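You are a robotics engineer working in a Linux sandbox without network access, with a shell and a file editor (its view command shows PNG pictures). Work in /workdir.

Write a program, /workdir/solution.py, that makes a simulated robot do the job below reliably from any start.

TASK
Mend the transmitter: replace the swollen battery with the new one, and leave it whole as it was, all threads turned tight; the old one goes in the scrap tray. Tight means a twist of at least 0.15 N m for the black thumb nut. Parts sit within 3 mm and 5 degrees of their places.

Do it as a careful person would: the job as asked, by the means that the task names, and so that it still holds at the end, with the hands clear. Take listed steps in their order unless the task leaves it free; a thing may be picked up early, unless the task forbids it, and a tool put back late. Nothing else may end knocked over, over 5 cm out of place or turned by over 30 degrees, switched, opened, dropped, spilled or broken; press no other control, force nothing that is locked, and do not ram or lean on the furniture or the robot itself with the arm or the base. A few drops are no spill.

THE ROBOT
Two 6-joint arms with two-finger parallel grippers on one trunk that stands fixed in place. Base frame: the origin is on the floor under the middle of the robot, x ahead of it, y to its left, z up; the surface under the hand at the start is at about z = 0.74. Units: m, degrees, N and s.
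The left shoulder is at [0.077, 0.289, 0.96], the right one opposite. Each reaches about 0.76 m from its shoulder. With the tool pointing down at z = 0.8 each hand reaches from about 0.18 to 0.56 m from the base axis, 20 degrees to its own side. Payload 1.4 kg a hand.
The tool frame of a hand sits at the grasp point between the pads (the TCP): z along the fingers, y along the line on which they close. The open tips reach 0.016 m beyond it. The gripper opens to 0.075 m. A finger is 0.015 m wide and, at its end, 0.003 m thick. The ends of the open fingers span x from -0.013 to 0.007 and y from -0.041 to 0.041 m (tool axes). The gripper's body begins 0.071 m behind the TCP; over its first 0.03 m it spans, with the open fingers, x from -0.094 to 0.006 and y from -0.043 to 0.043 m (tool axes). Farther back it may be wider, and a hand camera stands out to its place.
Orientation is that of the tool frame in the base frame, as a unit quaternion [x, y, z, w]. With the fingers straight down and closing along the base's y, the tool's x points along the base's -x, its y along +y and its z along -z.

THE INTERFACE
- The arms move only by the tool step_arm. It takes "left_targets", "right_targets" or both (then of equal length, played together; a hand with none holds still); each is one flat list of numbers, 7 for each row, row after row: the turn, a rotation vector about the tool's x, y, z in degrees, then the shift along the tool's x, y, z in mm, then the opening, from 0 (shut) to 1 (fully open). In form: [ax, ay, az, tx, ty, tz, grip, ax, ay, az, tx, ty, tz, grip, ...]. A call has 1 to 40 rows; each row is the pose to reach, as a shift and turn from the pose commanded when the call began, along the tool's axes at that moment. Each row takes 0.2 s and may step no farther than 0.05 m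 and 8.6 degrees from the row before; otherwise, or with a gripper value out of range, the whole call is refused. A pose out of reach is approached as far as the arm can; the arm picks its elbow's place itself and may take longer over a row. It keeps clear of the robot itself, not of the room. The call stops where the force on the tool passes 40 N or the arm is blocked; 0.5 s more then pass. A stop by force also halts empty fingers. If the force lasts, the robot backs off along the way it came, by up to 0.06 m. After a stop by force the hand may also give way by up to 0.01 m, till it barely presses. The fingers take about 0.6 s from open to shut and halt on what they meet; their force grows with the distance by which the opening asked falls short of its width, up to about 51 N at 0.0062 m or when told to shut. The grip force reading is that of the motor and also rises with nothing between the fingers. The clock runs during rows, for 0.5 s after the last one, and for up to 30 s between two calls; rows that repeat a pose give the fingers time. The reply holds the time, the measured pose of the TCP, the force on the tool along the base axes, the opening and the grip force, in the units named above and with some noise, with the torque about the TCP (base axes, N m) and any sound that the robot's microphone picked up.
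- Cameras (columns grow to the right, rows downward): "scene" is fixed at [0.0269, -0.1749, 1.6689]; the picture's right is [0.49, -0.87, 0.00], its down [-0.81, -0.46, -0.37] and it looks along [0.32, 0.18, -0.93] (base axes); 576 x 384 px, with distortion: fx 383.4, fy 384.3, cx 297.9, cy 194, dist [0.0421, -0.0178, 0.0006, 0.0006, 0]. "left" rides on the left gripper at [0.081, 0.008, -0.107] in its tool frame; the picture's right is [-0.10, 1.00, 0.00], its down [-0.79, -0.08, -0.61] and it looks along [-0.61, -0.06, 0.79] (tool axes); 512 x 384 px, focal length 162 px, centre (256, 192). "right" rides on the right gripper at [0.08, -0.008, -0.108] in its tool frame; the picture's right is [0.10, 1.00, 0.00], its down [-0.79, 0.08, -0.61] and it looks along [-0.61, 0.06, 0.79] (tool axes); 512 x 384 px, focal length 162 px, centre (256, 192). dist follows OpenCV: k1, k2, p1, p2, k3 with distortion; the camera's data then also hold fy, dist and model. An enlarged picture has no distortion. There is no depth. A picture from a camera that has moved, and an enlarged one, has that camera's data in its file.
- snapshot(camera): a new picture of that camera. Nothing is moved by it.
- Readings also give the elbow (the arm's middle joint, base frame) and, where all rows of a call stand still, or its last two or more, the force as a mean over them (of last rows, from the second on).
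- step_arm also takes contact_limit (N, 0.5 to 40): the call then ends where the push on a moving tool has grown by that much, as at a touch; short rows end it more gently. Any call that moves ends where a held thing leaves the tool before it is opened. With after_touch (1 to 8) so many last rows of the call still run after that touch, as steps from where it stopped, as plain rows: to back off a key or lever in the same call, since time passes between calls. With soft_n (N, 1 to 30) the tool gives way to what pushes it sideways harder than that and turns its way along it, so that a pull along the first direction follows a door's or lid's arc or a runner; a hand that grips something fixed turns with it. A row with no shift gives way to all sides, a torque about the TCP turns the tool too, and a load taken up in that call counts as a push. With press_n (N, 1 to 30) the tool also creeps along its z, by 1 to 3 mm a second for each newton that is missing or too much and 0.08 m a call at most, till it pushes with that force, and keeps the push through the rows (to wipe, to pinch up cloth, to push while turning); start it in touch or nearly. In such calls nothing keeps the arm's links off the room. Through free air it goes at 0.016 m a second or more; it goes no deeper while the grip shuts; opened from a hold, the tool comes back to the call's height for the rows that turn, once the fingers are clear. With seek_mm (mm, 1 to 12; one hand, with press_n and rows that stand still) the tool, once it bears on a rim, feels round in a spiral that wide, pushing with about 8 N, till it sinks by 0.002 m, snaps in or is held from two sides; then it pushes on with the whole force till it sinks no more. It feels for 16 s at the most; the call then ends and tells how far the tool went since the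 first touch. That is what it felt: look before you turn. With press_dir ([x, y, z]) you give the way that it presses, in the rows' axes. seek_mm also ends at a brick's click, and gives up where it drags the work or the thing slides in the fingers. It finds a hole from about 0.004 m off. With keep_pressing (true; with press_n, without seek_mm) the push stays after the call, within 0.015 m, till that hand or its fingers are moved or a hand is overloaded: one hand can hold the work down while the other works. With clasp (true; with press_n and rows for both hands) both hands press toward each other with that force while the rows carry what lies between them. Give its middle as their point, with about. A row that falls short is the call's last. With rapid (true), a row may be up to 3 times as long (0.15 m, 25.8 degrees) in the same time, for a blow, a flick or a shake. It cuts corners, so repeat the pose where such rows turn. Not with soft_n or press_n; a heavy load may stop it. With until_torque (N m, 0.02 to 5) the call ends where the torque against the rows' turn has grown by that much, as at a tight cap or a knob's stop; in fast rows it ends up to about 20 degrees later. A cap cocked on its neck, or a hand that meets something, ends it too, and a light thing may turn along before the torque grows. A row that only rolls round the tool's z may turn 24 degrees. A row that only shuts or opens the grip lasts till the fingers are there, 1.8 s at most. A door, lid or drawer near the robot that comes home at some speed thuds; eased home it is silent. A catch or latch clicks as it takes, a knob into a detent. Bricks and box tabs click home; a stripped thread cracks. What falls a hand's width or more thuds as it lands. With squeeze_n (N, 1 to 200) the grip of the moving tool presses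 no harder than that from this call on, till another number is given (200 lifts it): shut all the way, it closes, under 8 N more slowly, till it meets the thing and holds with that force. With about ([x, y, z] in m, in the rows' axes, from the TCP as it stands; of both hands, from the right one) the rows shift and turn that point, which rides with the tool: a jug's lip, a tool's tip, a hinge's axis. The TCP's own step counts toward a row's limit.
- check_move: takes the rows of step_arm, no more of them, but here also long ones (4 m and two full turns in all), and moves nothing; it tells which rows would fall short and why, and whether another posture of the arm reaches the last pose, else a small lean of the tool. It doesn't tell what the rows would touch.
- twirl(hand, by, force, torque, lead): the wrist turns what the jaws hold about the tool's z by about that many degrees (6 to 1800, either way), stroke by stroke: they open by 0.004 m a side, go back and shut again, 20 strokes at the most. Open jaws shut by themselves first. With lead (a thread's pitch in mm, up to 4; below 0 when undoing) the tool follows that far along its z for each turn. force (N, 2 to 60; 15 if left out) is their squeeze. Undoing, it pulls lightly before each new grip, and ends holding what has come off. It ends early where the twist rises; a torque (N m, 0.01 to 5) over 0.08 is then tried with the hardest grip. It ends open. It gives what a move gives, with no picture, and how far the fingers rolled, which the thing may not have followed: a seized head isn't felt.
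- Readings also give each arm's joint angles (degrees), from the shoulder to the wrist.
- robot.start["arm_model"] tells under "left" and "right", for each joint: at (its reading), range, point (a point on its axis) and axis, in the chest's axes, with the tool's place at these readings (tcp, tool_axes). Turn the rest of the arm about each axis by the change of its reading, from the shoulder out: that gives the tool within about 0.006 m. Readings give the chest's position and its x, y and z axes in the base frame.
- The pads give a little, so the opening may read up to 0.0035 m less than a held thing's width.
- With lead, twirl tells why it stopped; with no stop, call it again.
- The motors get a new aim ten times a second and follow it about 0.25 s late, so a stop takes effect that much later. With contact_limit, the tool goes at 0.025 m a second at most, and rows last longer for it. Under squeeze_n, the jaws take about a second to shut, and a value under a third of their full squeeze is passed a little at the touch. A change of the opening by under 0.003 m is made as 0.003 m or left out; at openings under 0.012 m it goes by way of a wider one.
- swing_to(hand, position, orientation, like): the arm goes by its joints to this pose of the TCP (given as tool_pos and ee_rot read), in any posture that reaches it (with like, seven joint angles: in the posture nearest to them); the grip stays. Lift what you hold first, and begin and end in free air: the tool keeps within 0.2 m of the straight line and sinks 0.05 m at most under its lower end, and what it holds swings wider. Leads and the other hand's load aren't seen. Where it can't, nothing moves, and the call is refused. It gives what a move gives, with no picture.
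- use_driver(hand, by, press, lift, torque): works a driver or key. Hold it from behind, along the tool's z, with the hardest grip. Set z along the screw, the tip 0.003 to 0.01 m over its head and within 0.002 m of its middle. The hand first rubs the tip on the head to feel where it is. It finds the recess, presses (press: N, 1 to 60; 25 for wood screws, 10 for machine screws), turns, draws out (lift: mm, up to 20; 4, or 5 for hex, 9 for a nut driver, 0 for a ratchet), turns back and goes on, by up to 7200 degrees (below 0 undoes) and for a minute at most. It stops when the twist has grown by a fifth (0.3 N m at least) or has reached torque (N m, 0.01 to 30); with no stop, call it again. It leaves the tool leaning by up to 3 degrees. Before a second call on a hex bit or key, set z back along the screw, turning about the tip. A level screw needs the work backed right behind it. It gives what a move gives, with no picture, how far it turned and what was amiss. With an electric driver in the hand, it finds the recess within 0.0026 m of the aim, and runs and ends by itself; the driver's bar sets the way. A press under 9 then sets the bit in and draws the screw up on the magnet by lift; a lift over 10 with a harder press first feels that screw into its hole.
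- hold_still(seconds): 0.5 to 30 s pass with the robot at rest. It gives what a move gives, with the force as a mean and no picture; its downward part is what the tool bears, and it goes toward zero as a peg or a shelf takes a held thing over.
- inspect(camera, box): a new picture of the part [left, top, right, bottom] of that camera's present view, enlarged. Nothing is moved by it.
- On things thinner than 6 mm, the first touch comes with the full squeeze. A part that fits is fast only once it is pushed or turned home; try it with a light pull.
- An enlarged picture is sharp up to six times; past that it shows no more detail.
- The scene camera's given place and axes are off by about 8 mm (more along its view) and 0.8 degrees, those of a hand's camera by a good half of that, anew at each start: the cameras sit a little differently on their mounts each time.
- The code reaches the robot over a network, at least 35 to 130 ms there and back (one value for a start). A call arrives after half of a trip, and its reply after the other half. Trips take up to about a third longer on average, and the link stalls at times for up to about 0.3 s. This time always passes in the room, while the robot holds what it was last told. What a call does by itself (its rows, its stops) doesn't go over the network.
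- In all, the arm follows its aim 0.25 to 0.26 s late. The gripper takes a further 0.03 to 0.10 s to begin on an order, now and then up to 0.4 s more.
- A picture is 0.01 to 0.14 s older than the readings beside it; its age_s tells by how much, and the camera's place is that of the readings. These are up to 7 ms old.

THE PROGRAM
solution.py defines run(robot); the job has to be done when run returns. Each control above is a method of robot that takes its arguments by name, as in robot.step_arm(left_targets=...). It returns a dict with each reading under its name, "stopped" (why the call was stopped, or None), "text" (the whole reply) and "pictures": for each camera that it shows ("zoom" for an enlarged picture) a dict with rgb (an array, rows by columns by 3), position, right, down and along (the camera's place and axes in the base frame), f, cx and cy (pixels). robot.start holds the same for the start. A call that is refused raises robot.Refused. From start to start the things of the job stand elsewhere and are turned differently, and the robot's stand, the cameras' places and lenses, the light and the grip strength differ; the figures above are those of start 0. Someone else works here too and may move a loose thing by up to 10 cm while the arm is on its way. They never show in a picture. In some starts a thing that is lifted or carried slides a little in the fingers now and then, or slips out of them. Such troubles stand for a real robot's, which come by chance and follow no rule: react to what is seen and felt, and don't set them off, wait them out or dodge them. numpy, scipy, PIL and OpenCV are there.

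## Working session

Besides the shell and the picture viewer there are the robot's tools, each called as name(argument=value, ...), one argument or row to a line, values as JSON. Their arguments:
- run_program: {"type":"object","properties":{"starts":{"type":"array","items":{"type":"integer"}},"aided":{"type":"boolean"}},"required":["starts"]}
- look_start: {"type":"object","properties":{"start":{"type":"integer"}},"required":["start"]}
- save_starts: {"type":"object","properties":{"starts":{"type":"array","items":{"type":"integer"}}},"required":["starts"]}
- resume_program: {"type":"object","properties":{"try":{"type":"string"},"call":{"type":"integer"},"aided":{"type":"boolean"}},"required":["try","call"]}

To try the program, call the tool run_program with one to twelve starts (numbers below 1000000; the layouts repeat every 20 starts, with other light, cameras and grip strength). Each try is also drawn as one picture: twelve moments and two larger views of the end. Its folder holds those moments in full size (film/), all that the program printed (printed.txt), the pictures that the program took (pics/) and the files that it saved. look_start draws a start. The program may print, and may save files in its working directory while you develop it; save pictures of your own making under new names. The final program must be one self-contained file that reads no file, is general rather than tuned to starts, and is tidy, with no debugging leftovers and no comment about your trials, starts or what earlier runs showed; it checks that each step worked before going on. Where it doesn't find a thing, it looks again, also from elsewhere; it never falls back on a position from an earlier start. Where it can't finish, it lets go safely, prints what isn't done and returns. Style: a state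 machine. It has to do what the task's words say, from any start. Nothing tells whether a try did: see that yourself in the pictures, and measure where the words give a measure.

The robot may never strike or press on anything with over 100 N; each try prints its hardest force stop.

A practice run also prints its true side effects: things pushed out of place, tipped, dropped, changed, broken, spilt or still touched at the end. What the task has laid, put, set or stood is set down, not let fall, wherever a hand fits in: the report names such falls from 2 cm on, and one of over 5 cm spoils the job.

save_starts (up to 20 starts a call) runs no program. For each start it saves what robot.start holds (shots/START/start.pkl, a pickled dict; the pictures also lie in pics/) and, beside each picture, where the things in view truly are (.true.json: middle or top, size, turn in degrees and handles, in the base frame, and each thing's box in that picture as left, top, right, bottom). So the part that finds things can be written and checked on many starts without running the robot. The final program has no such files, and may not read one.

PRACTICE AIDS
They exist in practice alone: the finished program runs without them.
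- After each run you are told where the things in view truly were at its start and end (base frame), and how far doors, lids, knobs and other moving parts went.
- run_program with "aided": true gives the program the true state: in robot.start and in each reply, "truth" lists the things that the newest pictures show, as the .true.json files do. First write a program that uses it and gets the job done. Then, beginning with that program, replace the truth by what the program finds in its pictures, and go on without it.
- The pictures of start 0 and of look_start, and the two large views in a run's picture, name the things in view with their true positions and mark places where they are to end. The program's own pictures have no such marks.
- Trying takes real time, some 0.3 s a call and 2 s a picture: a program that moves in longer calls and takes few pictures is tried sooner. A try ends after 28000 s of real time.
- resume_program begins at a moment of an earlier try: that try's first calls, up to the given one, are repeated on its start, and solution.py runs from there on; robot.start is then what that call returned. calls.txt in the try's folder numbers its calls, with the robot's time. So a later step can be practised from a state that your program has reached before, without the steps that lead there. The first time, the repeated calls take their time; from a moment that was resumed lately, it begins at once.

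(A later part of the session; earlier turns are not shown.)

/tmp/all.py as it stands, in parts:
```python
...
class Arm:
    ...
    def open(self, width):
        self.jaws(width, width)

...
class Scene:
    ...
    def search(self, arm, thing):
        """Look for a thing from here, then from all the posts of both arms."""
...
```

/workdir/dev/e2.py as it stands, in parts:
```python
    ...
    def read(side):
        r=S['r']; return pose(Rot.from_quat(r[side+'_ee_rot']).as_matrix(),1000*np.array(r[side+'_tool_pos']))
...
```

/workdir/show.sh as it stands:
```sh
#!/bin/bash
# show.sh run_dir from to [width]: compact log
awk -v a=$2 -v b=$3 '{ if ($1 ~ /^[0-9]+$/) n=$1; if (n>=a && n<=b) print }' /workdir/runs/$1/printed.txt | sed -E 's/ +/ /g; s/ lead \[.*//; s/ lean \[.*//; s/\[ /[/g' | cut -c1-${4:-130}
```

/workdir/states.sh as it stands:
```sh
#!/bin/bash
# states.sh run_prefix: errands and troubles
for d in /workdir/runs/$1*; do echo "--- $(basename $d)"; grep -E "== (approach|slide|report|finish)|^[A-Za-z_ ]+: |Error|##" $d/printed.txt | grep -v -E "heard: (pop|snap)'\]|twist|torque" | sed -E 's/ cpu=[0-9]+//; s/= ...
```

```bash
cd /workdir && grep -n -E '== (pry|recover)|heard' runs/036_start118/printed.txt | head -30; N=$(grep -m1 '== pry' runs/036_start118/printed.txt | awk '{print $1}'); ./show.sh 036_start118 $((N-2)) $((N+34)) 150; ./states.sh 036
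```

```text
33:  28 == pry t=45 cpu=10 stick knob table
45:  40  ## step_arm ['heard: pop']
70:  55 == pry t=71 cpu=11 stick knob table
78:  63  ## step_arm ['heard: pop']
363: 264 == pry t=379 cpu=19 swollen battery tray
376: 275 == recover t=388 cpu=20 swollen battery tray
386: 281 == pry t=397 cpu=20 swollen battery tray
399: 292 == recover t=406 cpu=20 swollen battery tray
409: 298 == pry t=415 cpu=21 swollen battery tray
423: 310 == recover t=425 cpu=21 swollen battery tray
433: 316 == pry t=434 cpu=21 swollen battery tray
446: 327 == recover t=444 cpu=21 swollen battery tray
456: 333 == pry t=453 cpu=22 swollen battery tray
472: 347 == recover t=465 cpu=22 swollen battery tray
 26 fit transmitter q=0.99 d [0.3 11.7 1. ] [0.1 -0.3 -2.7] at [356.2 318.1 741.0 y-118.8 t0.3]
 26 == arrange t=40 cpu=10 None
 26 labour [np.float64(4.0), np.float64(inf)]
 26 == lay_out t=40 cpu=10 None
 26 == plan t=40 cpu=10 None
 26 plan stick knob table 13.65 left [-0.0 -0.0 16.0 y-150.0 t0.0] table
 26 == approach t=40 cpu=10 stick knob table
 27 . l t45 [396.5 361.5 839.2 y91.3 t0.4] F [0.1 -1. 1.4] Mz 0.02 w38.0
 28 fit transmitter q=0.97 d [-2.6 -1.1 -1.2] [-0.3 0.1 0.3] at [356.7 321.6 738.8 y-118.5 t0.3]
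 28 == pry t=45 cpu=10 stick knob table
 29 . l t46 [398.5 369.4 818.5 y91.4 t0.1] F [-1.1 -0.3 0.3] Mz -0.01 w38.0
 30 fit transmitter q=0.97 d [0.1 -0.4 -0.2] [-0.1 0.1 -0. ] at [356.6 321.2 739.8 y-118.5 t0.2]
 31 . l t48 [398.9 368.3 798.4 y91.5 t0.2] F [-0.6 0.3 1.8] Mz -0.04 w38.0
 32 . l t49 [395.1 368.7 796.7 y91.7 t0.6] F [-1.3 -0.2 1. ] Mz -0.04 w38.0
 33 . l t50 [397.3 368.9 797.2 y91.4 t0.2] F [0.6 -0.3 -0.7] Mz 0.03 w38.0
 34 . l t51 [398.8 369.4 799.1 y91.4 t0.4] F [2. 0.4 -0.4] Mz 0.06 w38.0
 35 . l t52 [399.6 369.7 797.3 y91.4 t0.7] F [0.4 -0.4 1.1] Mz 0.01 w38.0
 36 . l t53 [398.6 369.7 794.7 y91.3 t0.6] F [-0.3 0.5 3. ] Mz 0.02 w38.0
 37 . l t54 [398.6 369.8 794.6 y91.3 t0.6] F [0.6 -0.8 7.1] Mz 0.02 w38.0
 38 . l t54 [398.6 370.0 794.4 y91.3 t0.7] F [0.4 -0.7 7.4] Mz 0.03 w38.2
 39 . l t56 [398.3 370.3 794.7 y91.2 t0.7] F [-0.7 -0.6 4.1] Mz 0.03 w23.4
 40 ## step_arm ['heard: pop']
 40 . l t56 [398.0 370.8 795.1 y91.1 t2.3] F [1. -0.1 1.1] Mz 0.01 w23.4
 41 . l t57 [397.9 371.1 798.8 y91.1 t2.5] F [-1.2 -0.1 -0.5] Mz 0.01 w23.4
 41 == lift t=57 cpu=11 stick knob table
 42 . l t59 [397.8 371.3 817.7 y91.1 t2.5] F [-1.8 -1. -1.1] Mz 0.04 w23.4
 43 fit stick knob q=0.87 d [0.1 0.1 0.3] [0. -0. 0.] at [398.1 364.6 804.6 y-118.5 t0.1]
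 44 fit transmitter q=0.97 d [0.2 -0. 0.3] [0.1 -0.1 -0. ] at [356.7 320.9 740.3 y-118.5 t0.2]
 44 == carry t=59 cpu=11 stick knob table
 45 . l t63 [302.1 184.9 786.7 y59.7 t2.8] F [0.6 0.4 1.9] Mz -0.02 w23.4
 46 fit stick knob q=0.91 d [0. -0. 0.] [0. -0. 0.] at [298.7 179.0 773.7 y-149.8 t0.3]
 46 == set_down t=63 cpu=11 stick knob table
 47 . l t64 [303.2 187.8 760.1 y59.6 t2.3] F [-0.7 0.1 1.2] Mz 0.04 w23.4
 48 . l t65 [303.8 187.1 756.5 y59.5 t2.3] F [-0.8 0.3 1.5] Mz 0.03 w23.4
 49 . l t66 [303.4 187.2 755.8 y59.6 t2.3] F [-0.8 0.2 5.1] Mz 0.03 w23.4
 50 . l t66 [303.5 187.4 755.6 y59.5 t2.2] F [-1.4 -1.1 7.4] Mz 0.03 w23.4
 50 ground 2.47
 50 == release t=66 cpu=11 stick knob table
 51 . l t67 [308.9 184.0 756.2 y59.3 t2.7] F [0.6 -1.2 2.2] Mz 0.02 w38.4
 52 . l t68 [309.8 184.4 786.0 y59.3 t2.9] F [-0.9 -0.4 -1.1] Mz 0.01 w38.4
 53 fit stick knob q=0.99 d [-0.2 1.1 -1.6] [0.1 0. 0. ] at [300.9 180.7 740.9 y-150.0 t0.2]
 53 == plan t=68 cpu=11 stick knob table
 53 plan stick knob table 14.45 left [-0.0 -0.0 16.0 y-150.0 t0.0] table
 53 == approach t=68 cpu=11 stick knob table
 54 . l t71 [343.5 262.5 840.5 y91.4 t0.4] F [0.2 -0.5 0.5] Mz -0.03 w38.4
 55 fit transmitter q=0.99 d [-1. 2. -0.1] [-0. -0.1 0. ] at [358.8 321.0 739.9 y-118.5 t0.1]
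 55 == pry t=71 cpu=11 stick knob table
 56 . l t72 [345.1 267.4 818.7 y91.6 t0.1] F [-0.5 0.6 0. ] Mz 0.02 w38.4
 57 fit transmitter q=0.99 d [0.3 0.2 -0.2] [0. 0. -0.] at [359.0 320.8 739.8 y-118.5 t0.0]
 58 . l t74 [344.9 267.0 798.5 y91.2 t0.3] F [0.5 0.2 1.3] Mz 0.02 w38.4
 59 . l t75 [343.9 267.1 795.1 y91.1 t0.4] F [-0.1 -0.2 2.1] Mz -0.01 w38.4
 60 . l t76 [344.0 267.5 794.9 y91.2 t0.3] F [-0.1 -0.7 5.6] Mz 0.01 w38.4
 61 . l t76 [344.0 267.4 794.8 y91.2 t0.3] F [-1.5 -1. 7.3] Mz -0.03 w38.2
 62 . l t77 [344.8 267.8 795.0 y91.1 t0.3] F [-1.1 0.5 3.4] Mz -0.02 w23.4
--- 036_start105
 25 t=41 knob table; 51 t=71 knob table; 74 t=94 nut table;
    165 ## step_arm ['stopped in row 1 (left hand): the force on the tool passed its limit at 40 N (the readings 
 169 t=246 nut table; 256 t=387 plate table; 275 t=415 board table; 295 t=437 swollen tray; 322 t=466 new table; 343 t=502 new seat; 389 t=547 board seat; 436 t=579 plate seat;
    446 ## step_arm ['stopped in row 7 (left hand): the held thing left the tool; the commanded pose is now the m

   lift: the plate has left the fingers
 454 t=603 plate seat; 506 t=647 nut seat; 553 t=685 nut seat; 631 t=807 nut seat; 702 t=861 nut seat; 774 t=979 knob seat; 829 t=1024 knob seat;
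    888 == finish t=1068 knob seat

    890 == report t=1076 knob seat

--- 036_start109

    26 == slide t=43 None
 41 t=62 knob table; 68 t=97 knob table; 94 t=131 nut table; 178 t=262 nut table; 265 t=406 plate table; 284 t=434 board table; 305 t=460 swollen tray; 340 t=503 new seat; 344 t=515 new seat; 392 t=552 board seat; 436 t=586 plate seat; 483 t=625 nut seat; 529 t=664 nut seat; 606 t=788 nut seat; 654 t=825 nut seat; 738 t=954 knob seat; 801 t=998 knob seat;
    870 == slide t=1049 knob seat

    883 == finish t=1063 knob seat

    885 == report t=1071 knob seat

--- 036_start113
 26 t=48 knob table; 49 t=72 knob table; 76 t=99 nut table; 148 t=209 nut table; 228 t=335 plate table; 248 t=361 board table; 267 t=386 swollen tray; 293 t=412 new seat;
    350 ## step_arm ["left hand out of reach, approached as far as the arm can: row 2 (row 2: the arm would meet 

    354 ## step_arm ["left hand out of reach, approached as far as the arm can: row 2 (row 2: the arm would meet 

    358 ## step_arm ["left hand out of reach, approached as far as the arm can: row 1 (row 1: the arm would meet 
 365 t=464 new seat; 379 t=479 board seat;
    389 ## step_arm ['stopped in row 4 (left hand): the held thing left the tool; the commanded pose is now the m

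   lift: the board has left the fingers
 397 t=504 board seat; 449 t=543 plate seat; 509 t=591 nut seat; 556 t=626 nut seat; 631 t=732 nut seat; 674 t=766 nut seat; 745 t=876 knob seat; 801 t=924 knob seat; 808 t=927 knob seat;
    861 == finish t=983 knob seat

    863 == report t=988 knob seat

--- 036_start118
 26 t=40 knob table; 53 t=68 knob table; 76 t=89 nut table; 153 t=206 nut table; 225 t=321 plate table; 243 t=346 board table; 262 t=372 swollen tray;
   pry: the swollen does not come out
 279 t=394 swollen tray;
   pry: the swollen does not come out
 296 t=412 swollen tray;
   pry: the swollen does not come out
 314 t=431 swollen tray;
   pry: the swollen does not come out
 331 t=450 swollen tray;
   pry: the swollen does not come out
```

```bash
cd /workdir && for d in runs/036_start1{13,05,09}; do r=$(basename $d); echo $r; N=$(grep '== pry' $d/printed.txt | tail -1 | awk '{print $1}'); grep '== pry' $d/printed.txt; done; r=036_start109; N=$(grep '== pry' runs/$r/printed.txt | sed -n 3p | awk '{print $1}'); ./show.sh $r $N $((N+16)) 150
```

```text
036_start113
  28 == pry t=53 cpu=18 stick knob table
  51 == pry t=75 cpu=19 stick knob table
 269 == pry t=391 cpu=28 swollen battery tray
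036_start105
  27 == pry t=47 cpu=9 stick knob table
  53 == pry t=74 cpu=10 stick knob table
 297 == pry t=440 cpu=20 swollen battery tray
036_start109
  43 == pry t=71 cpu=13 stick knob table
  71 == pry t=107 cpu=14 stick knob table
 309 == pry t=473 cpu=23 swollen battery tray
 309 fit transmitter q=0.98 d [-13.9 -6.2 3.8] [-0.8 1. 2.6] at [380.7 109.8 743.8 y-106.9 t1.3]
 309 == pry t=473 cpu=23 swollen battery tray
 310 . r t474 [386.4 104.6 787.0 y-16.8 t0.2] F [0.1 -0.5 0.3] Mz -0.03 w52.0
 311 fit transmitter q=0.93 d [0.2 2.3 0.2] [-0.1 0.1 -0.3] at [383.2 107.5 740.2 y-107.2 t0.1]
 312 . r t476 [386.8 105.0 786.8 y-17.0 t0.2] F [0.1 -0.5 -0.3] Mz 0.04 w52.0
 313 . r t477 [387.8 103.9 786.9 y-17.5 t0.2] F [-1.5 -1.2 0.8] Mz -0.02 w52.0
 314 . r t478 [387.9 105.7 787.7 y-17.1 t0.2] F [-1.4 -2.7 0.3] Mz -0.05 w52.0
 315 . r t480 [388.1 105.7 765.6 y-17.3 t0.1] F [-0.9 -0.7 0.8] Mz -0.01 w52.0
 316 . r t480 [386.8 104.2 760.7 y-17.3 t0.1] F [0.4 0.9 2. ] Mz 0.02 w52.0
 317 . r t481 [386.6 104.5 760.0 y-17.3 t0.1] F [-1.7 -1.5 4.6] Mz -0.01 w52.0
 318 . r t482 [386.5 104.6 759.9 y-17.4 t0.1] F [-0.5 -0.7 4.7] Mz -0.03 w52.0
 319 . r t483 [387.1 105.3 760.3 y-17.3 t0.2] F [-2.9 -3.3 0.9] Mz -0.07 w35.6
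 320 . r t484 [387.4 105.1 761.5 y-17.4 t2.2] F [-4.8 -3.9 1.7] Mz 0.0 w35.6
 321 . r t485 [388.9 104.8 763.4 y-17.4 t5.8] F [-4.7 -3.7 3.9] Mz 0.02 w35.6
 322 . r t486 [392.4 105.6 767.5 y-17.3 t9.7] F [-0.1 0. 3.4] Mz -0.05 w35.6
 323 ## step_arm ['heard: pop']
 323 . r t487 [392.2 105.2 765.2 y-17.4 t16.1] F [-3.2 -3.5 5. ] Mz 0.0 w35.6
 324 . r t488 [392.1 105.0 769.1 y-17.4 t16.1] F [1.8 2.8 -1.6] Mz -0.03 w35.6
 324 == lift t=488 cpu=23 swollen battery tray
 325 . r t489 [393.8 106.4 784.1 y-17.2 t16.1] F [-2.2 -2.7 0.7] Mz -0.01 w35.6
```

```bash
cd /workdir && ./show.sh 036_start118 262 298 170; echo; ./show.sh 036_start113 267 285 170; echo; ./show.sh 036_start105 295 312 170
```

```text
 262 fit screen board q=1.00 d [-0.2 0.2 0.5] [0. -0.2 -0.1] at [259.3 458.4 741.4 y-0.1 t0.1]
 262 == plan t=372 cpu=19 screen board table
 262 plan swollen battery tray 12.36 left [0.0 3.3 21.9 y-90.0 t12.0] tray
 262 == approach t=372 cpu=19 swollen battery tray
 263 . l t379 [365.6 318.4 809.3 y153.3 t11.8] F [0.4 0.9 1.6] Mz 0.01 w52.2
 264 fit transmitter q=0.98 d [1.5 -1.4 0.1] [-0.6 -0.2 -0.2] at [351.9 322.8 740.1 y-116.9 t0.7]
 264 == pry t=379 cpu=19 swollen battery tray
 265 . l t380 [355.1 321.7 789.1 y153.0 t12.0] F [-1.1 -0.1 1.7] Mz 0.0 w52.2
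 266 fit transmitter q=0.95 d [-0.7 -1.6 -0.2] [-0.1 -0. 0.2] at [351.5 324.0 739.8 y-116.6 t0.1]
 267 . l t382 [350.0 325.0 765.2 y153.4 t11.9] F [0.7 -0.6 0.6] Mz 0.0 w52.2
 268 . l t382 [348.6 325.2 762.4 y153.4 t12.0] F [-0.6 -0.3 2. ] Mz -0.02 w52.2
 269 . l t383 [348.8 325.1 762.1 y153.4 t11.9] F [0.8 -0.4 3.9] Mz -0.05 w52.2
 270 . l t384 [348.9 325.2 762.0 y153.4 t11.9] F [-0.5 -1.2 5. ] Mz 0.0 w52.2
 271 . l t385 [348.6 324.8 762.5 y153.2 t12.1] F [0.6 0.5 3.4] Mz 0.05 w35.7
 272 . l t386 [349.4 324.9 762.4 y153.4 t9.3] F [2.8 -1.8 1.9] Mz 0.05 w35.7
 273 . l t387 [349.0 325.1 762.5 y153.4 t5.6] F [2.5 -1.4 1.3] Mz 0.05 w35.7
 274 . l t387 [348.4 325.4 762.2 y153.3 t0.5] F [1.3 -1.5 1.9] Mz 0.0 w35.7
 275 . l t388 [347.6 325.7 762.6 y153.4 t5.3] F [3.9 -1.1 4.3] Mz 0.03 w35.7
pry: the swollen battery does not come out
 275 == recover t=388 cpu=20 swollen battery tray
 276 . l t389 [347.5 326.7 762.3 y153.4 t5.3] F [0.2 -0.7 -0.3] Mz 0.0 w47.7
 277 . l t392 [347.4 326.0 844.5 y153.3 t5.3] F [0.5 0.1 -1.2] Mz 0.04 w47.7
 278 . l t394 [375.5 326.6 869.9 y-175.5 t0.2] F [-0.9 -0.3 -0.8] Mz -0.04 w47.7
 279 fit transmitter q=1.00 d [-0.6 2.6 -0.5] [0.6 0.2 0. ] at [354.2 323.3 739.5 y-116.6 t0.7]
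 279 == plan t=394 cpu=20 swollen battery tray
 279 plan swollen battery tray 12.37 left [0.0 3.3 21.9 y-90.0 t12.0] tray
 279 == approach t=394 cpu=20 swollen battery tray
 280 . l t397 [364.3 317.9 809.1 y153.3 t11.9] F [0.8 -0.7 1. ] Mz 0.03 w51.7
 281 fit transmitter q=0.98 d [1.1 -0. 0.9] [-0.4 -0.2 -0.3] at [352.2 322.5 740.9 y-116.9 t0.4]
 281 == pry t=397 cpu=20 swollen battery tray
 282 . l t398 [354.5 321.5 789.8 y152.9 t12.0] F [0.3 -0.7 0.4] Mz 0.01 w51.7
 283 fit transmitter q=0.95 d [-1.3 -1.4 0.2] [-0. -0. 0.2] at [352.1 324.3 740.2 y-116.7 t0.1]
 284 . l t400 [349.9 325.3 765.3 y153.0 t12.1] F [0.3 -0.2 1.1] Mz 0.02 w51.7
 285 . l t400 [350.0 325.5 761.9 y153.0 t12.2] F [-0.2 -0.8 0.5] Mz 0.02 w51.7
 286 . l t401 [350.2 325.5 761.5 y153.0 t12.1] F [0.1 0. 3.3] Mz 0.0 w51.7
 287 . l t402 [350.2 325.5 761.2 y153.0 t12.1] F [1.3 -1.1 4.6] Mz 0.02 w51.7
 288 . l t403 [349.1 325.9 761.8 y153.2 t12.3] F [0.7 -0.4 4.8] Mz 0.09 w35.7
 289 . l t404 [350.4 325.5 761.3 y153.4 t9.3] F [3.5 -1.3 1.6] Mz 0.09 w35.7
 290 . l t405 [349.8 325.4 761.9 y153.3 t5.6] F [3. -0.4 1.4] Mz 0.05 w35.7
 291 . l t406 [349.1 326.0 761.9 y153.3 t0.9] F [1.5 -2.3 1.7] Mz 0.03 w35.7
 292 . l t406 [348.4 326.1 762.1 y153.4 t5.0] F [3.1 -2. 3.3] Mz 0.12 w35.7
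pry: the swollen battery does not come out
 292 == recover t=406 cpu=20 swollen battery tray
 293 . l t407 [346.4 325.5 761.1 y153.1 t5.0] F [0.2 -0.9 -1.2] Mz -0.02 w47.7
 294 . l t410 [346.9 326.1 844.6 y153.2 t5.0] F [-0.8 -1.2 -0.4] Mz 0.01 w47.7
 295 . l t412 [377.0 327.7 870.4 y-175.3 t0.2] F [-2.8 0. -0.2] Mz 0.0 w47.7
 296 fit transmitter q=1.00 d [-0.7 1.6 -1.2] [0.3 0.1 0. ] at [353.9 324.2 738.8 y-116.6 t0.4]
 296 == plan t=412 cpu=20 swollen battery tray
 296 plan swollen battery tray 12.39 left [0.0 3.3 21.9 y-90.0 t12.0] tray
 296 == approach t=412 cpu=20 swollen battery tray
 297 . l t415 [363.5 319.1 809.1 y153.0 t12.2] F [-0.2 -0.3 1.2] Mz -0.01 w51.7
 298 fit transmitter q=0.98 d [1.1 -0.4 0.9] [-0.4 -0.1 -0.3] at [352.2 323.5 740.9 y-116.9 t0.4]
 298 == pry t=415 cpu=21 swollen battery tray

 267 fit screen board q=0.89 d [2.1 -0.5 1.2] [-0.3 -0.6 -1.6] at [473.1 363.3 735.5 y178.1 t1.5]
 267 == plan t=386 cpu=27 screen board table
 267 plan swollen battery tray 9.58 left [-0.0 -0.0 21.0 y-90.0 t0.0] tray
 267 == approach t=386 cpu=27 swollen battery tray
 268 . l t391 [326.0 172.9 809.2 y177.6 t0.4] F [-0.2 0.1 0.9] Mz 0.01 w52.2
 269 fit transmitter q=0.97 d [-0.6 -0.6 5. ] [-0.1 -1.3 -0.1] at [324.2 172.1 745.0 y-92.4 t1.3]
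 269 == pry t=391 cpu=28 swollen battery tray
 270 . l t392 [319.8 173.8 787.0 y177.4 t0.3] F [1.6 -0.5 0.3] Mz 0.02 w52.2
 271 fit transmitter q=0.94 d [-1. 0.4 0.6] [-0.2 0. 0.3] at [324.8 174.5 740.6 y-92.1 t0.2]
 272 . l t394 [317.9 176.4 763.8 y178.2 t0.5] F [-0.8 0.3 0.4] Mz 0.01 w52.2
 273 . l t395 [319.9 174.3 763.6 y178.0 t0.5] F [0. -0.5 -0.7] Mz -0.04 w52.2
 274 . l t396 [319.6 174.5 761.1 y177.9 t0.6] F [-0.9 -0.8 0.8] Mz -0.03 w52.2
 275 . l t396 [319.5 174.5 760.9 y177.9 t0.6] F [0.3 0.5 5.3] Mz 0.0 w52.2
 276 . l t397 [319.6 174.6 760.8 y177.9 t0.6] F [0.2 0.3 6.3] Mz -0.02 w52.2
 277 . l t398 [319.1 174.0 761.1 y177.9 t0.5] F [2.9 0.7 2.6] Mz -0.02 w35.7
 278 . l t399 [318.6 174.2 762.3 y177.8 t3.3] F [3.1 -0.1 3.8] Mz -0.07 w35.7
 279 ## step_arm ['heard: pop']
 279 . l t400 [317.8 174.6 761.5 y177.8 t7.1] F [2. 0.4 5. ] Mz -0.03 w35.7
 280 . l t400 [317.3 174.3 765.9 y177.8 t7.2] F [0.2 0.4 -2.3] Mz -0.02 w35.7
 280 == lift t=400 cpu=28 swollen battery tray
 281 . l t402 [315.5 175.1 780.5 y177.8 t7.0] F [-0.3 0.1 -1.8] Mz -0.03 w35.7
 282 fit swollen battery q=0.85 d [0.4 -1. 0.5] [6.7 0.7 -0.2] at [322.1 175.2 765.7 y-92.2 t6.6]
 283 fit transmitter q=0.92 d [0.6 -0.5 -2.4] [0.1 -0.1 -0.7] at [324.4 173.9 737.6 y-92.8 t0.2]
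 283 == carry t=402 cpu=28 swollen battery tray
 284 . l t406 [277.8 -47.7 796.3 y120.0 t0.7] F [0.5 -0.4 -0.2] Mz 0.02 w35.7
 285 fit swollen battery q=0.81 d [0.2 0.1 -0.4] [-0.1 -0.1 -0. ] at [280.2 -52.2 780.4 y-150.2 t0.4]

 295 fit screen board q=0.97 d [0.4 -0.1 1.4] [-0.1 -0. -0.1] at [338.6 200.9 741.4 y-150.1 t0.3]
 295 == plan t=437 cpu=19 screen board table
 295 plan swollen battery tray 10.59 left [-0.0 -0.0 21.0 y-90.0 t0.0] tray
 295 == approach t=437 cpu=19 swollen battery tray
 296 . l t440 [485.9 286.3 810.9 y135.4 t0.4] F [1. 0.9 0.5] Mz 0.04 w52.1
 297 fit transmitter q=0.96 d [0.4 0. -1.1] [0. 0.3 -0.1] at [485.7 285.5 738.9 y-134.6 t0.3]
 297 == pry t=440 cpu=20 swollen battery tray
 298 . l t441 [482.4 287.4 788.9 y135.5 t0.1] F [-0.2 0.7 1. ] Mz 0.02 w52.1
 299 fit transmitter q=0.92 d [0.2 -0. -0.4] [0. -0.1 0. ] at [485.2 285.1 739.6 y-134.6 t0.1]
 300 . l t443 [482.0 287.6 788.7 y135.6 t0.0] F [0.7 0.4 0.7] Mz 0.02 w52.1
 301 . l t444 [481.8 287.5 765.2 y135.6 t0.1] F [-1.4 -0.7 1.5] Mz 0.03 w52.1
 302 . l t445 [481.7 287.6 765.2 y135.6 t0.0] F [0.7 -0.9 1.1] Mz 0.02 w52.1
 303 . l t446 [482.0 287.5 762.3 y135.6 t0.1] F [-0.2 -1. 1.2] Mz 0.0 w52.1
 304 . l t447 [482.4 287.7 760.9 y135.6 t0.1] F [-0.5 -0.3 3.4] Mz 0.02 w52.1
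 305 . l t448 [482.4 287.7 760.7 y135.6 t0.1] F [-1.9 -0.5 4.4] Mz 0.05 w52.1
 306 . l t449 [482.4 287.6 760.5 y135.6 t0.1] F [1.2 -0.4 6.2] Mz 0.0 w52.1
 307 . l t450 [482.5 287.7 760.9 y135.4 t0.2] F [0. -0.4 2.8] Mz -0.02 w35.6
 308 . l t451 [482.4 288.1 762.5 y135.3 t2.5] F [4.1 -1.5 3.7] Mz 0.07 w35.6
 309 ## step_arm ['heard: pop']
 309 . l t452 [482.2 288.3 763.3 y135.2 t6.7] F [1.8 0.7 4.2] Mz -0.03 w35.6
 310 . l t452 [481.5 289.0 764.7 y135.0 t6.6] F [-0.7 0.3 -2.4] Mz 0.04 w35.6
 310 == lift t=452 cpu=20 swollen battery tray
 311 . l t454 [478.9 289.1 775.4 y135.0 t6.3] F [0.7 -0.5 -3.1] Mz 0.03 w35.6
 312 fit swollen battery q=0.88 d [0.2 0.4 0.8] [6.1 0.2 -0.2] at [483.0 284.9 760.8 y-134.8 t5.8]
```

```bash
cd /workdir && cat > t/prystat.py <<'EOF'
import glob,re,sys
for f in sorted(glob.glob('/workdir/runs/0[2-9]*/printed.txt')):
    L=open(f).read().split('\n')
    for i,l in enumerate(L):
        if '== pry' in l and 'swollen' in l:
            seg=[]
            for m in L[i+1:]:
                if ' == ' in m: break
                seg.append(m)
            mv=[(k,re.search(r'\[([-\d. ]+) y([-\d.]+) t([\d.]+)\] F \[(.*?)\].*w([\d.]+)',s)) for k,s in enumerate(seg) if '   . ' in s]
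            mv=[(k,m) for k,m in mv if m]
            shut=[(k,m) for k,m in mv if float(m[5])<40]
            pop=[k for k,s in enumerate(seg) if 'pop' in s]
            if not shut: print(f.split('/')[-2],'no shut'); continue
            n=sum(1 for k,m in shut if not pop or k<pop[0])
            plan=[s for s in L[:i] if 'plan swollen' in s]
            print(f.split('/')[-2], 'POP' if pop else 'FAIL', n, 'z', shut[0][1][1].split()[2], 'yaw', shut[0][1][2], 'tilts', [m[3] for k,m in shut], plan[-1].split('[')[1][:40] if plan else '')
EOF
python3 t/prystat.py
```

```text
020_start18 POP 0 z 761.3 yaw 153.6 tilts ['0.5', '0.5'] 
021_start0 POP 0 z 762.4 yaw -146.8 tilts ['12.0', '11.7'] -0.0 -3.3 21.9 y-90.0 t12.0] tray
021_start13 POP 2 z 762.4 yaw 179.9 tilts ['0.5', '2.4', '6.5', '6.4'] -0.0 -0.0 21.0 y-90.0 t0.0] tray
021_start18 POP 3 z 761.6 yaw 155.6 tilts ['0.2', '2.6', '6.1', '10.9', '11.0'] -0.0 -0.0 21.0 y-90.0 t0.0] tray
021_start8 POP 2 z 761.2 yaw -171.6 tilts ['0.2', '2.6', '6.4', '6.3'] -0.0 -0.0 21.0 y-90.0 t0.0] tray
022_start18 no shut
023_start0 POP 0 z 762.6 yaw -146.2 tilts ['11.5', '11.4'] -0.0 -3.3 21.9 y-90.0 t12.0] tray
023_start13 POP 2 z 762.0 yaw 178.3 tilts ['0.4', '3.0', '7.1', '7.0'] -0.0 -0.0 21.0 y-90.0 t0.0] tray
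023_start18 POP 0 z 761.2 yaw 154.6 tilts ['0.2', '0.3'] -0.0 -0.0 21.0 y-90.0 t0.0] tray
023_start19 POP 1 z 763.4 yaw -161.5 tilts ['23.7', '26.0', '25.7'] -0.0 -6.5 22.0 y-90.0 t24.0] tray
023_start8 POP 2 z 761.4 yaw -170.2 tilts ['0.1', '2.5', '6.4', '6.1'] -0.0 -0.0 21.0 y-90.0 t0.0] tray
024_start0 POP 2 z 762.2 yaw -144.3 tilts ['12.2', '14.9', '18.5', '18.5'] -0.0 -3.3 21.9 y-90.0 t12.0] tray
024_start1 POP 1 z 763.2 yaw 143.4 tilts ['24.4', '27.1', '27.2'] -0.0 -6.5 22.0 y-90.0 t24.0] tray
024_start13 POP 2 z 761.7 yaw 178.7 tilts ['0.2', '2.6', '6.8', '6.6'] -0.0 -0.0 21.0 y-90.0 t0.0] tray
024_start14 POP 0 z 760.9 yaw 132.1 tilts ['0.3', '0.3'] -0.0 -0.0 21.0 y-90.0 t0.0] tray
024_start18 POP 2 z 761.6 yaw 154.4 tilts ['0.1', '2.3', '6.3', '6.1'] -0.0 -0.0 21.0 y-90.0 t0.0] tray
024_start19 POP 1 z 762.8 yaw -162.8 tilts ['24.1', '26.9', '26.9'] -0.0 -6.5 22.0 y-90.0 t24.0] tray
024_start6 POP 0 z 761.1 yaw 159.5 tilts ['0.0', '0.1'] -0.0 -0.0 21.0 y-90.0 t0.0] table
024_start8 POP 0 z 761.3 yaw -171.8 tilts ['0.2', '0.2'] -0.0 -0.0 21.0 y-90.0 t0.0] tray
027_start10 POP 2 z 763.5 yaw -129.4 tilts ['24.3', '24.4', '27.0', '27.1'] -0.0 -6.5 22.0 y-90.0 t24.0] tray
027_start11 POP 2 z 761.3 yaw 176.2 tilts ['0.5', '2.3', '6.2', '6.3'] -0.0 -0.0 21.0 y-90.0 t0.0] table
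027_start12 POP 4 z 761.8 yaw 158.3 tilts ['12.0', '8.9', '4.8', '0.3', '5.9', '6.0'] 0.0 3.3 21.9 y-90.0 t12.0] tray
027_start15 POP 0 z 761.5 yaw -174.7 tilts ['0.2', '0.4'] -0.0 -0.0 21.0 y-90.0 t0.0] tray
027_start16 POP 2 z 762.8 yaw -144.2 tilts ['24.1', '26.7', '30.4', '30.5'] -0.0 -6.5 22.0 y-90.0 t24.0] tray
027_start17 POP 2 z 762.6 yaw 176.8 tilts ['24.3', '26.7', '31.0', '31.0'] -0.0 -6.5 22.0 y-90.0 t24.0] tray
027_start2 POP 0 z 760.2 yaw 157.6 tilts ['0.2', '0.1'] -0.0 -0.0 21.0 y-90.0 t0.0] table
027_start3 POP 4 z 761.9 yaw 108.9 tilts ['12.2', '9.8', '5.7', '1.5', '4.8', '4.7'] 0.0 3.3 21.9 y-90.0 t12.0] tray
027_start4 POP 2 z 761.4 yaw 139.5 tilts ['0.7', '2.2', '5.9', '6.0'] -0.0 -0.0 21.0 y-90.0 t0.0] table
027_start5 POP 2 z 761.1 yaw 136.6 tilts ['0.8', '1.7', '5.9', '5.8'] -0.0 -0.0 21.0 y-90.0 t0.0] tray
027_start7 POP 1 z 763.2 yaw 151.6 tilts ['23.9', '26.4', '26.2'] -0.0 -6.5 22.0 y-90.0 t24.0] tray
027_start9 POP 3 z 761.6 yaw -18.5 tilts ['0.3', '2.3', '5.6', '10.7', '10.7'] 0.0 0.0 21.0 y90.0 t0.0] tray
030_start0 POP 0 z 762.4 yaw -145.4 tilts ['12.3', '12.0'] -0.0 -3.3 21.9 y-90.0 t12.0] tray
030_start15 POP 1 z 760.7 yaw -175.2 tilts ['0.4', '2.5', '2.2'] -0.0 -0.0 21.0 y-90.0 t0.0] tray
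030_start16 POP 2 z 762.6 yaw -144.0 tilts ['24.3', '26.9', '30.6', '30.3'] -0.0 -6.5 22.0 y-90.0 t24.0] tray
030_start17 POP 0 z 762.8 yaw 177.2 tilts ['24.4', '24.2'] -0.0 -6.5 22.0 y-90.0 t24.0] tray
030_start19 POP 2 z 761.6 yaw -163.8 tilts ['0.4', '2.1', '6.2', '6.1'] -0.0 -0.0 21.0 y-90.0 t0.0] table
030_start6 POP 0 z 761.0 yaw 159.2 tilts ['0.1', '0.2'] -0.0 -0.0 21.0 y-90.0 t0.0] table
030_start8 POP 2 z 761.0 yaw -171.0 tilts ['0.3', '3.1', '6.8', '6.6'] -0.0 -0.0 21.0 y-90.0 t0.0] tray
032_start0 POP 2 z 762.6 yaw -145.1 tilts ['12.6', '15.2', '18.7', '18.6'] -0.0 -3.3 21.9 y-90.0 t12.0] tray
032_start11 POP 2 z 761.5 yaw 176.3 tilts ['0.4', '2.5', '6.3', '6.3'] -0.0 -0.0 21.0 y-90.0 t0.0] table
032_start13 POP 1 z 762.3 yaw -179.4 tilts ['0.2', '3.0', '3.1'] -0.0 -0.0 21.0 y-90.0 t0.0] tray
032_start14 POP 0 z 761.0 yaw 130.3 tilts ['0.3', '0.4'] -0.0 -0.0 21.0 y-90.0 t0.0] tray
032_start15 POP 1 z 761.0 yaw -174.1 tilts ['0.2', '2.6', '2.7'] -0.0 -0.0 21.0 y-90.0 t0.0] tray
032_start2 POP 2 z 760.6 yaw 157.0 tilts ['0.2', '2.2', '5.8', '5.7'] -0.0 -0.0 21.0 y-90.0 t0.0] table
032_start3 POP 2 z 760.2 yaw 112.1 tilts ['0.5', '2.4', '6.2', '6.3'] -0.0 -0.0 21.0 y-90.0 t0.0] tray
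032_start7 POP 1 z 763.3 yaw 151.6 tilts ['23.9', '26.1', '26.2'] -0.0 -6.5 22.0 y-90.0 t24.0] tray
033_start1 POP 1 z 763.0 yaw 142.9 tilts ['23.9', '26.7', '26.8'] -0.0 -6.5 22.0 y-90.0 t24.0] tray
033_start12 FAIL 5 z 762.4 yaw 157.5 tilts ['12.0', '9.0', '5.1', '0.4', '5.4'] 0.0 3.3 21.9 y-90.0 t12.0] tray
033_start12 POP 0 z 761.6 yaw 157.1 tilts ['12.5', '12.6'] 0.0 3.3 21.9 y-90.0 t12.0] tray
033_start18 POP 4 z 762.4 yaw 154.7 tilts ['12.0', '9.1', '5.0', '0.3', '6.0', '6.3'] 0.0 3.3 21.9 y-90.0 t12.0] tray
033_start9 POP 2 z 761.9 yaw -21.4 tilts ['0.2', '2.4', '6.3', '6.3'] 0.0 0.0 21.0 y90.0 t0.0] tray
036_start105 POP 2 z 760.9 yaw 135.4 tilts ['0.2', '2.5', '6.7', '6.6'] -0.0 -0.0 21.0 y-90.0 t0.0] tray
036_start109 POP 4 z 760.3 yaw -17.3 tilts ['0.2', '2.2', '5.8', '9.7', '16.1', '16.1'] 0.0 0.0 21.0 y90.0 t0.0] tray
036_start113 POP 2 z 761.1 yaw 177.9 tilts ['0.5', '3.3', '7.1', '7.2'] -0.0 -0.0 21.0 y-90.0 t0.0] tray
036_start118 FAIL 5 z 762.5 yaw 153.2 tilts ['12.1', '9.3', '5.6', '0.5', '5.3'] 0.0 3.3 21.9 y-90.0 t12.0] tray
036_start118 FAIL 5 z 761.8 yaw 153.2 tilts ['12.3', '9.3', '5.6', '0.9', '5.0'] 0.0 3.3 21.9 y-90.0 t12.0] tray
036_start118 FAIL 5 z 762.3 yaw 153.3 tilts ['12.6', '9.7', '6.1', '0.9', '4.4'] 0.0 3.3 21.9 y-90.0 t12.0] tray
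036_start118 FAIL 5 z 762.0 yaw 153.1 tilts ['12.5', '9.6', '6.1', '1.3', '4.7'] 0.0 3.3 21.9 y-90.0 t12.0] tray
036_start118 FAIL 5 z 762.3 yaw 153.3 tilts ['12.1', '9.5', '5.6', '0.9', '5.2'] 0.0 3.3 21.9 y-90.0 t12.0] tray
```

```bash
cd /workdir && grep -h "out of reach" runs/03*/printed.txt | cut -c1-420 | sort | uniq -c | sort -rn | head -20; grep -l "out of reach" runs/0[2-9]*/printed.txt; ./show.sh 036_start113 340 366 190
```

```text
     11 approach: the left arm was stopped: out of reach
      4 approach: the right arm was stopped: out of reach
      1  358  ## step_arm ["left hand out of reach, approached as far as the arm can: row 1 (row 1: the arm would meet the robot's body; short by 0.004 m and 1.0 degrees)"]
      1  354  ## step_arm ["left hand out of reach, approached as far as the arm can: row 2 (row 2: the arm would meet the robot's body; short by 0.031 m and 6.0 degrees)"]
      1  350  ## step_arm ["left hand out of reach, approached as far as the arm can: row 2 (row 2: the arm would meet the robot's body; short by 0.011 m and 2.0 degrees)"]
      1  333  ## step_arm ["right hand out of reach, approached as far as the arm can: row 18 (row 18: the arm would meet the robot's body; short by 0.005 m and 0.0 degrees)"]
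      1  320  ## step_arm ["right hand out of reach, approached as far as the arm can: row 18 (row 18: the arm would meet the robot's body; short by 0.006 m and 0.0 degrees)"]
      1  307  ## step_arm ["right hand out of reach, approached as far as the arm can: row 18 (row 18: the arm would meet the robot's body; short by 0.008 m and 0.0 degrees)"]
      1  294  ## step_arm ["right hand out of reach, approached as far as the arm can: row 18 (row 18: the arm would meet the robot's body; short by 0.008 m and 0.0 degrees)"]
      1  187  ## step_arm ["left hand out of reach, approached as far as the arm can: row 12 (row 12: the arm would meet the robot's body; short by 0.008 m and 0.0 degrees)"]
      1  176  ## step_arm ["left hand out of reach, approached as far as the arm can: row 12 (row 12: the arm would meet the robot's body; short by 0.007 m and 0.0 degrees)"]
      1  165  ## step_arm ["left hand out of reach, approached as far as the arm can: row 12 (row 12: the arm would meet the robot's body; short by 0.008 m and 0.0 degrees)"]
      1  154  ## step_arm ["left hand out of reach, approached as far as the arm can: row 12 (row 12: the arm would meet the robot's body; short by 0.005 m and 0.0 degrees)"]
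runs/020_start18/printed.txt
runs/021_start13/printed.txt
runs/023_start1/printed.txt
runs/023_start13/printed.txt
runs/024_start0/printed.txt
runs/024_start13/printed.txt
runs/027_start15/printed.txt
runs/030_start0/printed.txt
runs/030_start13/printed.txt
runs/034_start105/printed.txt
runs/036_start113/printed.txt
 340 . l t451 [318.4 175.7 778.0 y176.4 t23.2] F [-1.9 -0.2 0.5] Mz -0.05 w35.1
 341 . l t452 [318.6 175.7 776.8 y176.4 t23.2] F [0.1 -0.7 0.3] Mz 0.0 w35.1
 342 fit new battery q=0.74 d [0. -0.4 0.1] [0.2 -0.1 -0.1] at [323.9 175.6 749.1 y-93.6 t0.5]
 343 fit track q=0.90 d [-0.4 -0.3 0.3] [-0. 0. 0.] at [324.5 175.6 740.3 y-94.0 t0.0]
 343 dipped [0.0 -0.7 3.8 y0.3 t0.5] [-4.5 -4.3 -4. -4.2]
 truth new battery [327. 170. 758.] yaw -97.0 tilt 1 rel [-0.3 -0.8 18. ]
 345 . l t453 [318.6 176.2 774.5 y176.1 t23.4] F [0.2 -0.2 -0.4] Mz 0.02 w35.1
 346 . l t454 [318.9 176.0 774.0 y176.1 t23.6] F [-1.5 0.9 5. ] Mz 0.02 w35.1
 347 . l t455 [319.1 175.8 774.1 y176.1 t23.7] F [-2.5 0.9 8. ] Mz 0.02 w35.1
 348 fit track q=0.91 d [-0.3 0.1 -0. ] [-0.1 -0. 0.1] at [324.6 175.9 740.0 y-93.8 t0.1]
 348 sunk [0.4 -0.0 1.4 y-0.2 t0.2]
 truth new battery [328. 169. 755.] yaw -97.0 tilt 0 rel [0.5 0.3 15. ]
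 349 == press t=455 cpu=32 new battery seat
 350 ## step_arm ["left hand out of reach, approached as far as the arm can: row 2 (row 2: the arm would meet the robot's body; short by 0.011 m and 2.0 degrees)"]
 350 . l t456 [318.8 177.5 773.8 y176.1 t23.6] F [-1.5 -1. 14.7] Mz 0.04 w35.1
 352 . l t457 [319.5 175.8 774.2 y176.1 t23.8] F [-0.8 -0.1 1.7] Mz 0.04 w35.1
 truth new battery [328. 169. 755.] yaw -97.0 tilt 0 rel [0.5 0.3 15. ]
 354 ## step_arm ["left hand out of reach, approached as far as the arm can: row 2 (row 2: the arm would meet the robot's body; short by 0.031 m and 6.0 degrees)"]
 354 . l t458 [318.5 177.2 773.8 y176.0 t23.8] F [0.9 -0.4 9.1] Mz -0.01 w35.1
 356 . l t460 [319.2 175.6 774.2 y176.1 t24.0] F [-0.8 -0.2 1.6] Mz 0.04 w35.1
 truth new battery [328. 169. 755.] yaw -97.0 tilt 0 rel [0.5 0.3 15. ]
 358 ## step_arm ["left hand out of reach, approached as far as the arm can: row 1 (row 1: the arm would meet the robot's body; short by 0.004 m and 1.0 degrees)"]
 358 . l t461 [318.5 177.5 773.8 y176.0 t23.6] F [-1.6 0.2 11.9] Mz 0.03 w35.1
 360 . l t462 [319.4 176.2 774.1 y176.1 t23.8] F [-1.4 0.3 1.8] Mz 0.02 w35.1
 truth new battery [328. 169. 755.] yaw -97.0 tilt 0 rel [0.5 0.3 15. ]
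 361 == release t=462 cpu=32 new battery seat
 362 . l t463 [319.2 176.2 774.1 y176.1 t23.8] F [0. 0.2 -0.4] Mz -0.02 w51.9
 363 . l t464 [309.8 177.1 801.6 y175.8 t24.0] F [0.3 -0.5 -0.3] Mz 0.01 w51.9
 364 fit transmitter q=0.93 d [0.8 -0.1 -0.1] [0. 0.1 -0.3] at [324.5 175.1 739.9 y-94.1 t0.1]
 365 fit new battery q=0.76 d [0.1 0.2 0.2] [-0.2 -0.1 -0.2] at [324.7 174.9 746.2 y-94.2 t0.2]
 365 seating new battery [0.1 0.2 1.2] [-0.2 -0.1 -0.2]
 truth new battery [328. 169. 755.] yaw -97.0 tilt 0 rel [0.5 0.3 15. ]
 365 == plan t=464 cpu=33 new battery seat
 365 plan new battery seat 12.00 left [-0.0 -0.0 21.0 y-90.0 t0.0] seat
 365 == approach t=464 cpu=33 new battery seat
 366 . l t468 [325.7 176.1 811.1 y175.5 t0.7] F [-0.1 -0.4 0.3] Mz 0.02 w51.9
```

```bash
cd /workdir && grep -E "plan stick|fit stick knob.* 74[0-9]\.[0-9] y| 73[0-9]\.[0-9] y.*knob" runs/036_start113/printed.txt | cut -c1-170; ./show.sh 036_start113 799 812 170; ls runs/036_start113 | grep -E 'ck_0(7[4-9]|8)|map'; ./show.sh 036_start105 160 169 260
```

```text
  26 plan stick knob table 18.41 left [-0.0 0.0 16.0 y180.0 t0.0] table
  49    fit stick knob q=0.99 d [-0.3 -1.1 -1.3] [ 0.1 -0.  -0. ] at [518.8 260.9 741.0 y-89.9 t0.2] lean [ 3.4 -4.4  0.1] lift 3.6
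  49 plan stick knob table 20.17 left [-0.0 0.0 16.0 y180.0 t0.0] table
  76    fit stick knob q=0.96 d [-0.4  1.  -1.6] [ 0.1  0.  -0. ] at [521.2 200.3 740.2 y-90.5 t0.6] lean [ 4.  -4.6  0. ] lift 3.2
 745 plan stick knob seat 14.29 left [0.0 -0.0 16.0 y-0.0 t0.0] seat
 747    fit stick knob q=0.98 d [5.  7.8 1.6] [ 0.2 -0.  -0. ] at [526.7 255.9 742.6 y-89.9 t0.4] lean [ 3.9 -4.4  0.1] lift 0.8
 749    fit stick knob q=0.98 d [ 3.  -0.7  0.1] [ 0.1 -0.  -0. ] at [525.9 252.9 742.7 y-89.9 t0.6] lean [ 3.9 -4.4  0.1] lift 0.8
 761    fit stick knob q=0.85 d [-1.7 -0.   0. ] [ 0. -0. -0.] at [528.4 254.6 741.5 y-89.9 t1.0] lean [ 3.9 -4.4  0.1] lift 0.8
 801 plan stick knob seat 14.30 left [0.0 -0.0 16.0 y-0.0 t0.0] seat
 803    fit stick knob q=0.02 d [-30.2  -6.5  -0. ] [-0.  0. -0.] at [514.9 230.5 740.1 y-90.5 t0.6] lean [ 4.4 -3.4  0. ] lift -0.9
 804    fit stick knob q=0.22 d [28.7 51.4  0.1] [-0.1  0.1  0. ] at [572.4 171.2 740.9 y-90.5 t0.6] lean [ 4.4 -3.4  0. ] lift -0.9
 806    fit stick knob q=0.30 d [-0.7  4.7  2.6] [ 0.  -0.   6.7] at [301.4 251.4 742.6 y6.7 t0.0] lean [ 4.4 -3.4  0. ] lift -0.9
 808 plan stick knob seat 12.56 left [-0.0 -0.0 16.0 y-90.0 t0.0] seat
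 810    fit stick knob q=0.97 d [4.  0.6 1.1] [ 0.   0.1 -0. ] at [480.2 266.2 740.8 y-0.0 t0.5] lean [ 4.4 -3.4  0. ] lift -0.9
 812    fit stick knob q=1.00 d [-0.  -2.3  0.2] [-0.   0.1 -0. ] at [480.2 263.9 741.0 y-0.0 t0.5] lean [ 4.4 -3.4  0. ] lift -0.9
 799 == release t=921 cpu=51 stick knob seat
 800 . l t923 [348.4 226.2 796.0 y-92.4 t1.8] F [-1.6 -0.5 3.7] Mz -0.02 w38.4
 801 . l t924 [349.9 225.8 826.8 y-92.2 t1.6] F [-0.3 0.3 -0.6] Mz 0.01 w38.4
 801 == plan t=924 cpu=51 stick knob seat
 801 plan stick knob seat 14.30 left [0.0 -0.0 16.0 y-0.0 t0.0] seat
 801 == approach t=924 cpu=51 stick knob seat
 802 . l t927 [524.1 199.9 800.3 y-90.6 t0.9] F [1.2 -0.3 0.3] Mz -0.06 w38.4
 803 fit stick knob q=0.02 d [-30.2 -6.5 -0. ] [-0. 0. -0.] at [514.9 230.5 740.1 y-90.5 t0.6]
 804 fit stick knob q=0.22 d [28.7 51.4 0.1] [-0.1 0.1 0. ] at [572.4 171.2 740.9 y-90.5 t0.6]
 806 fit stick knob q=0.47 d [36.2 -22.2 30.4] [-0. 0. 0.] at [338.3 224.4 770.4 y0.0 t0.1]
 806 fit stick knob q=0.91 d [15. -8.1 13.2] [-0. 0.1 0. ] at [354.5 215.7 781.2 y0.0 t0.1]
 806 fit stick knob q=0.30 d [-0.7 4.7 2.6] [0. -0. 6.7] at [301.4 251.4 742.6 y6.7 t0.0]
 806 fit stick knob q=0.30 d [22.2 -13. 18.6] [-0. -0. -78.5] at [324.3 233.7 758.6 y-78.5 t0.0]
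 806 fit stick knob q=0.36 d [24.1 -12.1 15.7] [-0. 0.1 43. ] at [363.6 211.7 783.7 y43.0 t0.1]
 806 fit stick knob q=0.48 d [9.2 -4.5 4.7] [0. 0.1 -24.7] at [348.7 219.2 772.7 y-24.7 t0.1]
 806 fit stick knob q=0.24 d [27.7 -17.7 24.2] [0. -0. -0.] at [329.8 229.0 764.2 y-0.0 t0.0]
 806 fit stick knob q=0.40 d [15.8 -8.7 12.9] [-0. 0. 0.] at [355.3 215.1 780.9 y0.0 t0.0]
 807 fit stick knob q=0.02 d [36. 38.2 -0.5] [-0. -0. 3.] at [557.2 238.5 739.5 y3.0 t0.0]
 807 fit stick knob q=0.22 d [42.5 -22.8 17.4] [0.1 0. 0. ] at [562.1 162.8 785.4 y0.0 t0.1]
 807 fit stick knob q=0.18 d [-45.2 -5.1 15.8] [0.2 -0.2 92.6] at [476.0 195.2 755.8 y92.6 t0.3]
 807 fit stick knob q=0.08 d [-36.2 21. 18.2] [-0. -0. -32.6] at [485.0 221.3 758.2 y-32.6 t0.0]
 807 fit stick knob q=0.26 d [-48.4 3.5 1.3] [0.3 -0.3 87.3] at [471.2 189.1 769.3 y87.3 t0.4]
 807 fit stick knob q=0.20 d [43.9 -20.9 0.5] [-0. -0. -161.6] at [563.5 164.7 768.5 y-161.6 t0.0]
 807 fit stick knob q=0.17 d [-43.1 -18.2 17. ] [-0. -0. 0.] at [478.1 182.1 757.0 y0.0 t0.0]
 807 fit stick knob q=0.17 d [-34.1 21.9 17.9] [0. -0. 0.] at [485.5 207.6 785.9 y0.0 t0.0]
 808 fit stick knob q=1.00 d [-45. 65.4 -0.3] [0.3 -0.6 -0. ] at [476.2 265.7 739.7 y-0.0 t0.6]
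 808 == plan t=927 cpu=70 stick knob seat
 808 plan stick knob seat 12.56 left [-0.0 -0.0 16.0 y-90.0 t0.0] seat
 808 == approach t=927 cpu=70 stick knob seat
 809 . l t949 [474.7 267.4 798.1 y-89.9 t0.9] F [0.5 -0.4 1.2] Mz 0.01 w38.4
 810 fit stick knob q=0.97 d [4. 0.6 1.1] [0. 0.1 -0. ] at [480.2 266.2 740.8 y-0.0 t0.5]
 810 == pick t=949 cpu=71 stick knob seat
 811 . l t950 [478.7 265.7 778.6 y-89.9 t0.3] F [-2.3 0.1 1. ] Mz -0.01 w38.4
 812 fit stick knob q=1.00 d [-0. -2.3 0.2] [-0. 0.1 -0. ] at [480.2 263.9 741.0 y-0.0 t0.5]
ck_0742_check_nut.pkl
ck_0745_approach.pkl
ck_0745_plan.pkl
ck_0747_pick.pkl
ck_0761_lift.pkl
ck_0763_carry.pkl
ck_0766_insert.pkl
ck_0790_press.pkl
ck_0799_release.pkl
ck_0801_approach.pkl
ck_0801_plan.pkl
ck_0808_approach.pkl
ck_0808_plan.pkl
ck_0810_pick.pkl
ck_0820_lift.pkl
ck_0822_carry.pkl
ck_0825_insert.pkl
ck_0850_press.pkl
ck_0859_release.pkl
ck_0861_finish.pkl
ck_0861_plan.pkl
ck_0863_report.pkl
map.png
map_0026.png
 160 . l t238 [357.5 300.2 763.2 y-75.7 t0.4] F [-0.2 -0.1 0.4] Mz -0.01 w20.7
 161 . l t239 [354.4 299.6 757.6 y-75.8 t0.7] F [-0.7 -0.5 0.8] Mz -0.01 w20.7
 162 . l t240 [353.4 300.2 754.6 y-75.7 t0.8] F [0.1 1.3 4.1] Mz 0.01 w20.7
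 163 . l t240 [353.4 299.9 754.2 y-75.7 t0.8] F [-1.6 0.7 7. ] Mz 0.02 w20.7
 164 . l t241 [353.3 299.8 753.8 y-75.7 t0.8] F [-2. 1.1 9.7] Mz 0.0 w20.7
 164 ground -2.83
 164 == release t=241 cpu=14 thumb nut table
 165 ## step_arm ['stopped in row 1 (left hand): the force on the tool passed its limit at 40 N (the readings are from after the stop); the commanded pose is now the measured one']
 165 . l t242 [349.8 298.2 754.7 y-75.8 t1.7] F [2.3 0. -0.5] Mz -0.02 w33.2
 167 . l t244 [351.1 299.2 754.3 y-75.8 t1.3] F [-1.5 0.2 4.2] Mz 0.03 w37.8
 168 . l t246 [352.8 299.6 781.6 y-75.8 t1.0] F [-1.2 1.2 -0.9] Mz 0.06 w37.8
 169 fit thumb nut q=0.95 d [0.5 -0.2 1.1] [-0. -0. -0.] at [352.8 299.5 738.2 y-150.2 t0.7]
 169 == plan t=246 cpu=14 thumb nut table
 169 plan thumb nut table 18.16 left [-0.0 -0.0 16.0 y-150.0 t0.0] table
 169 == approach t=246 cpu=14 thumb nut table
```

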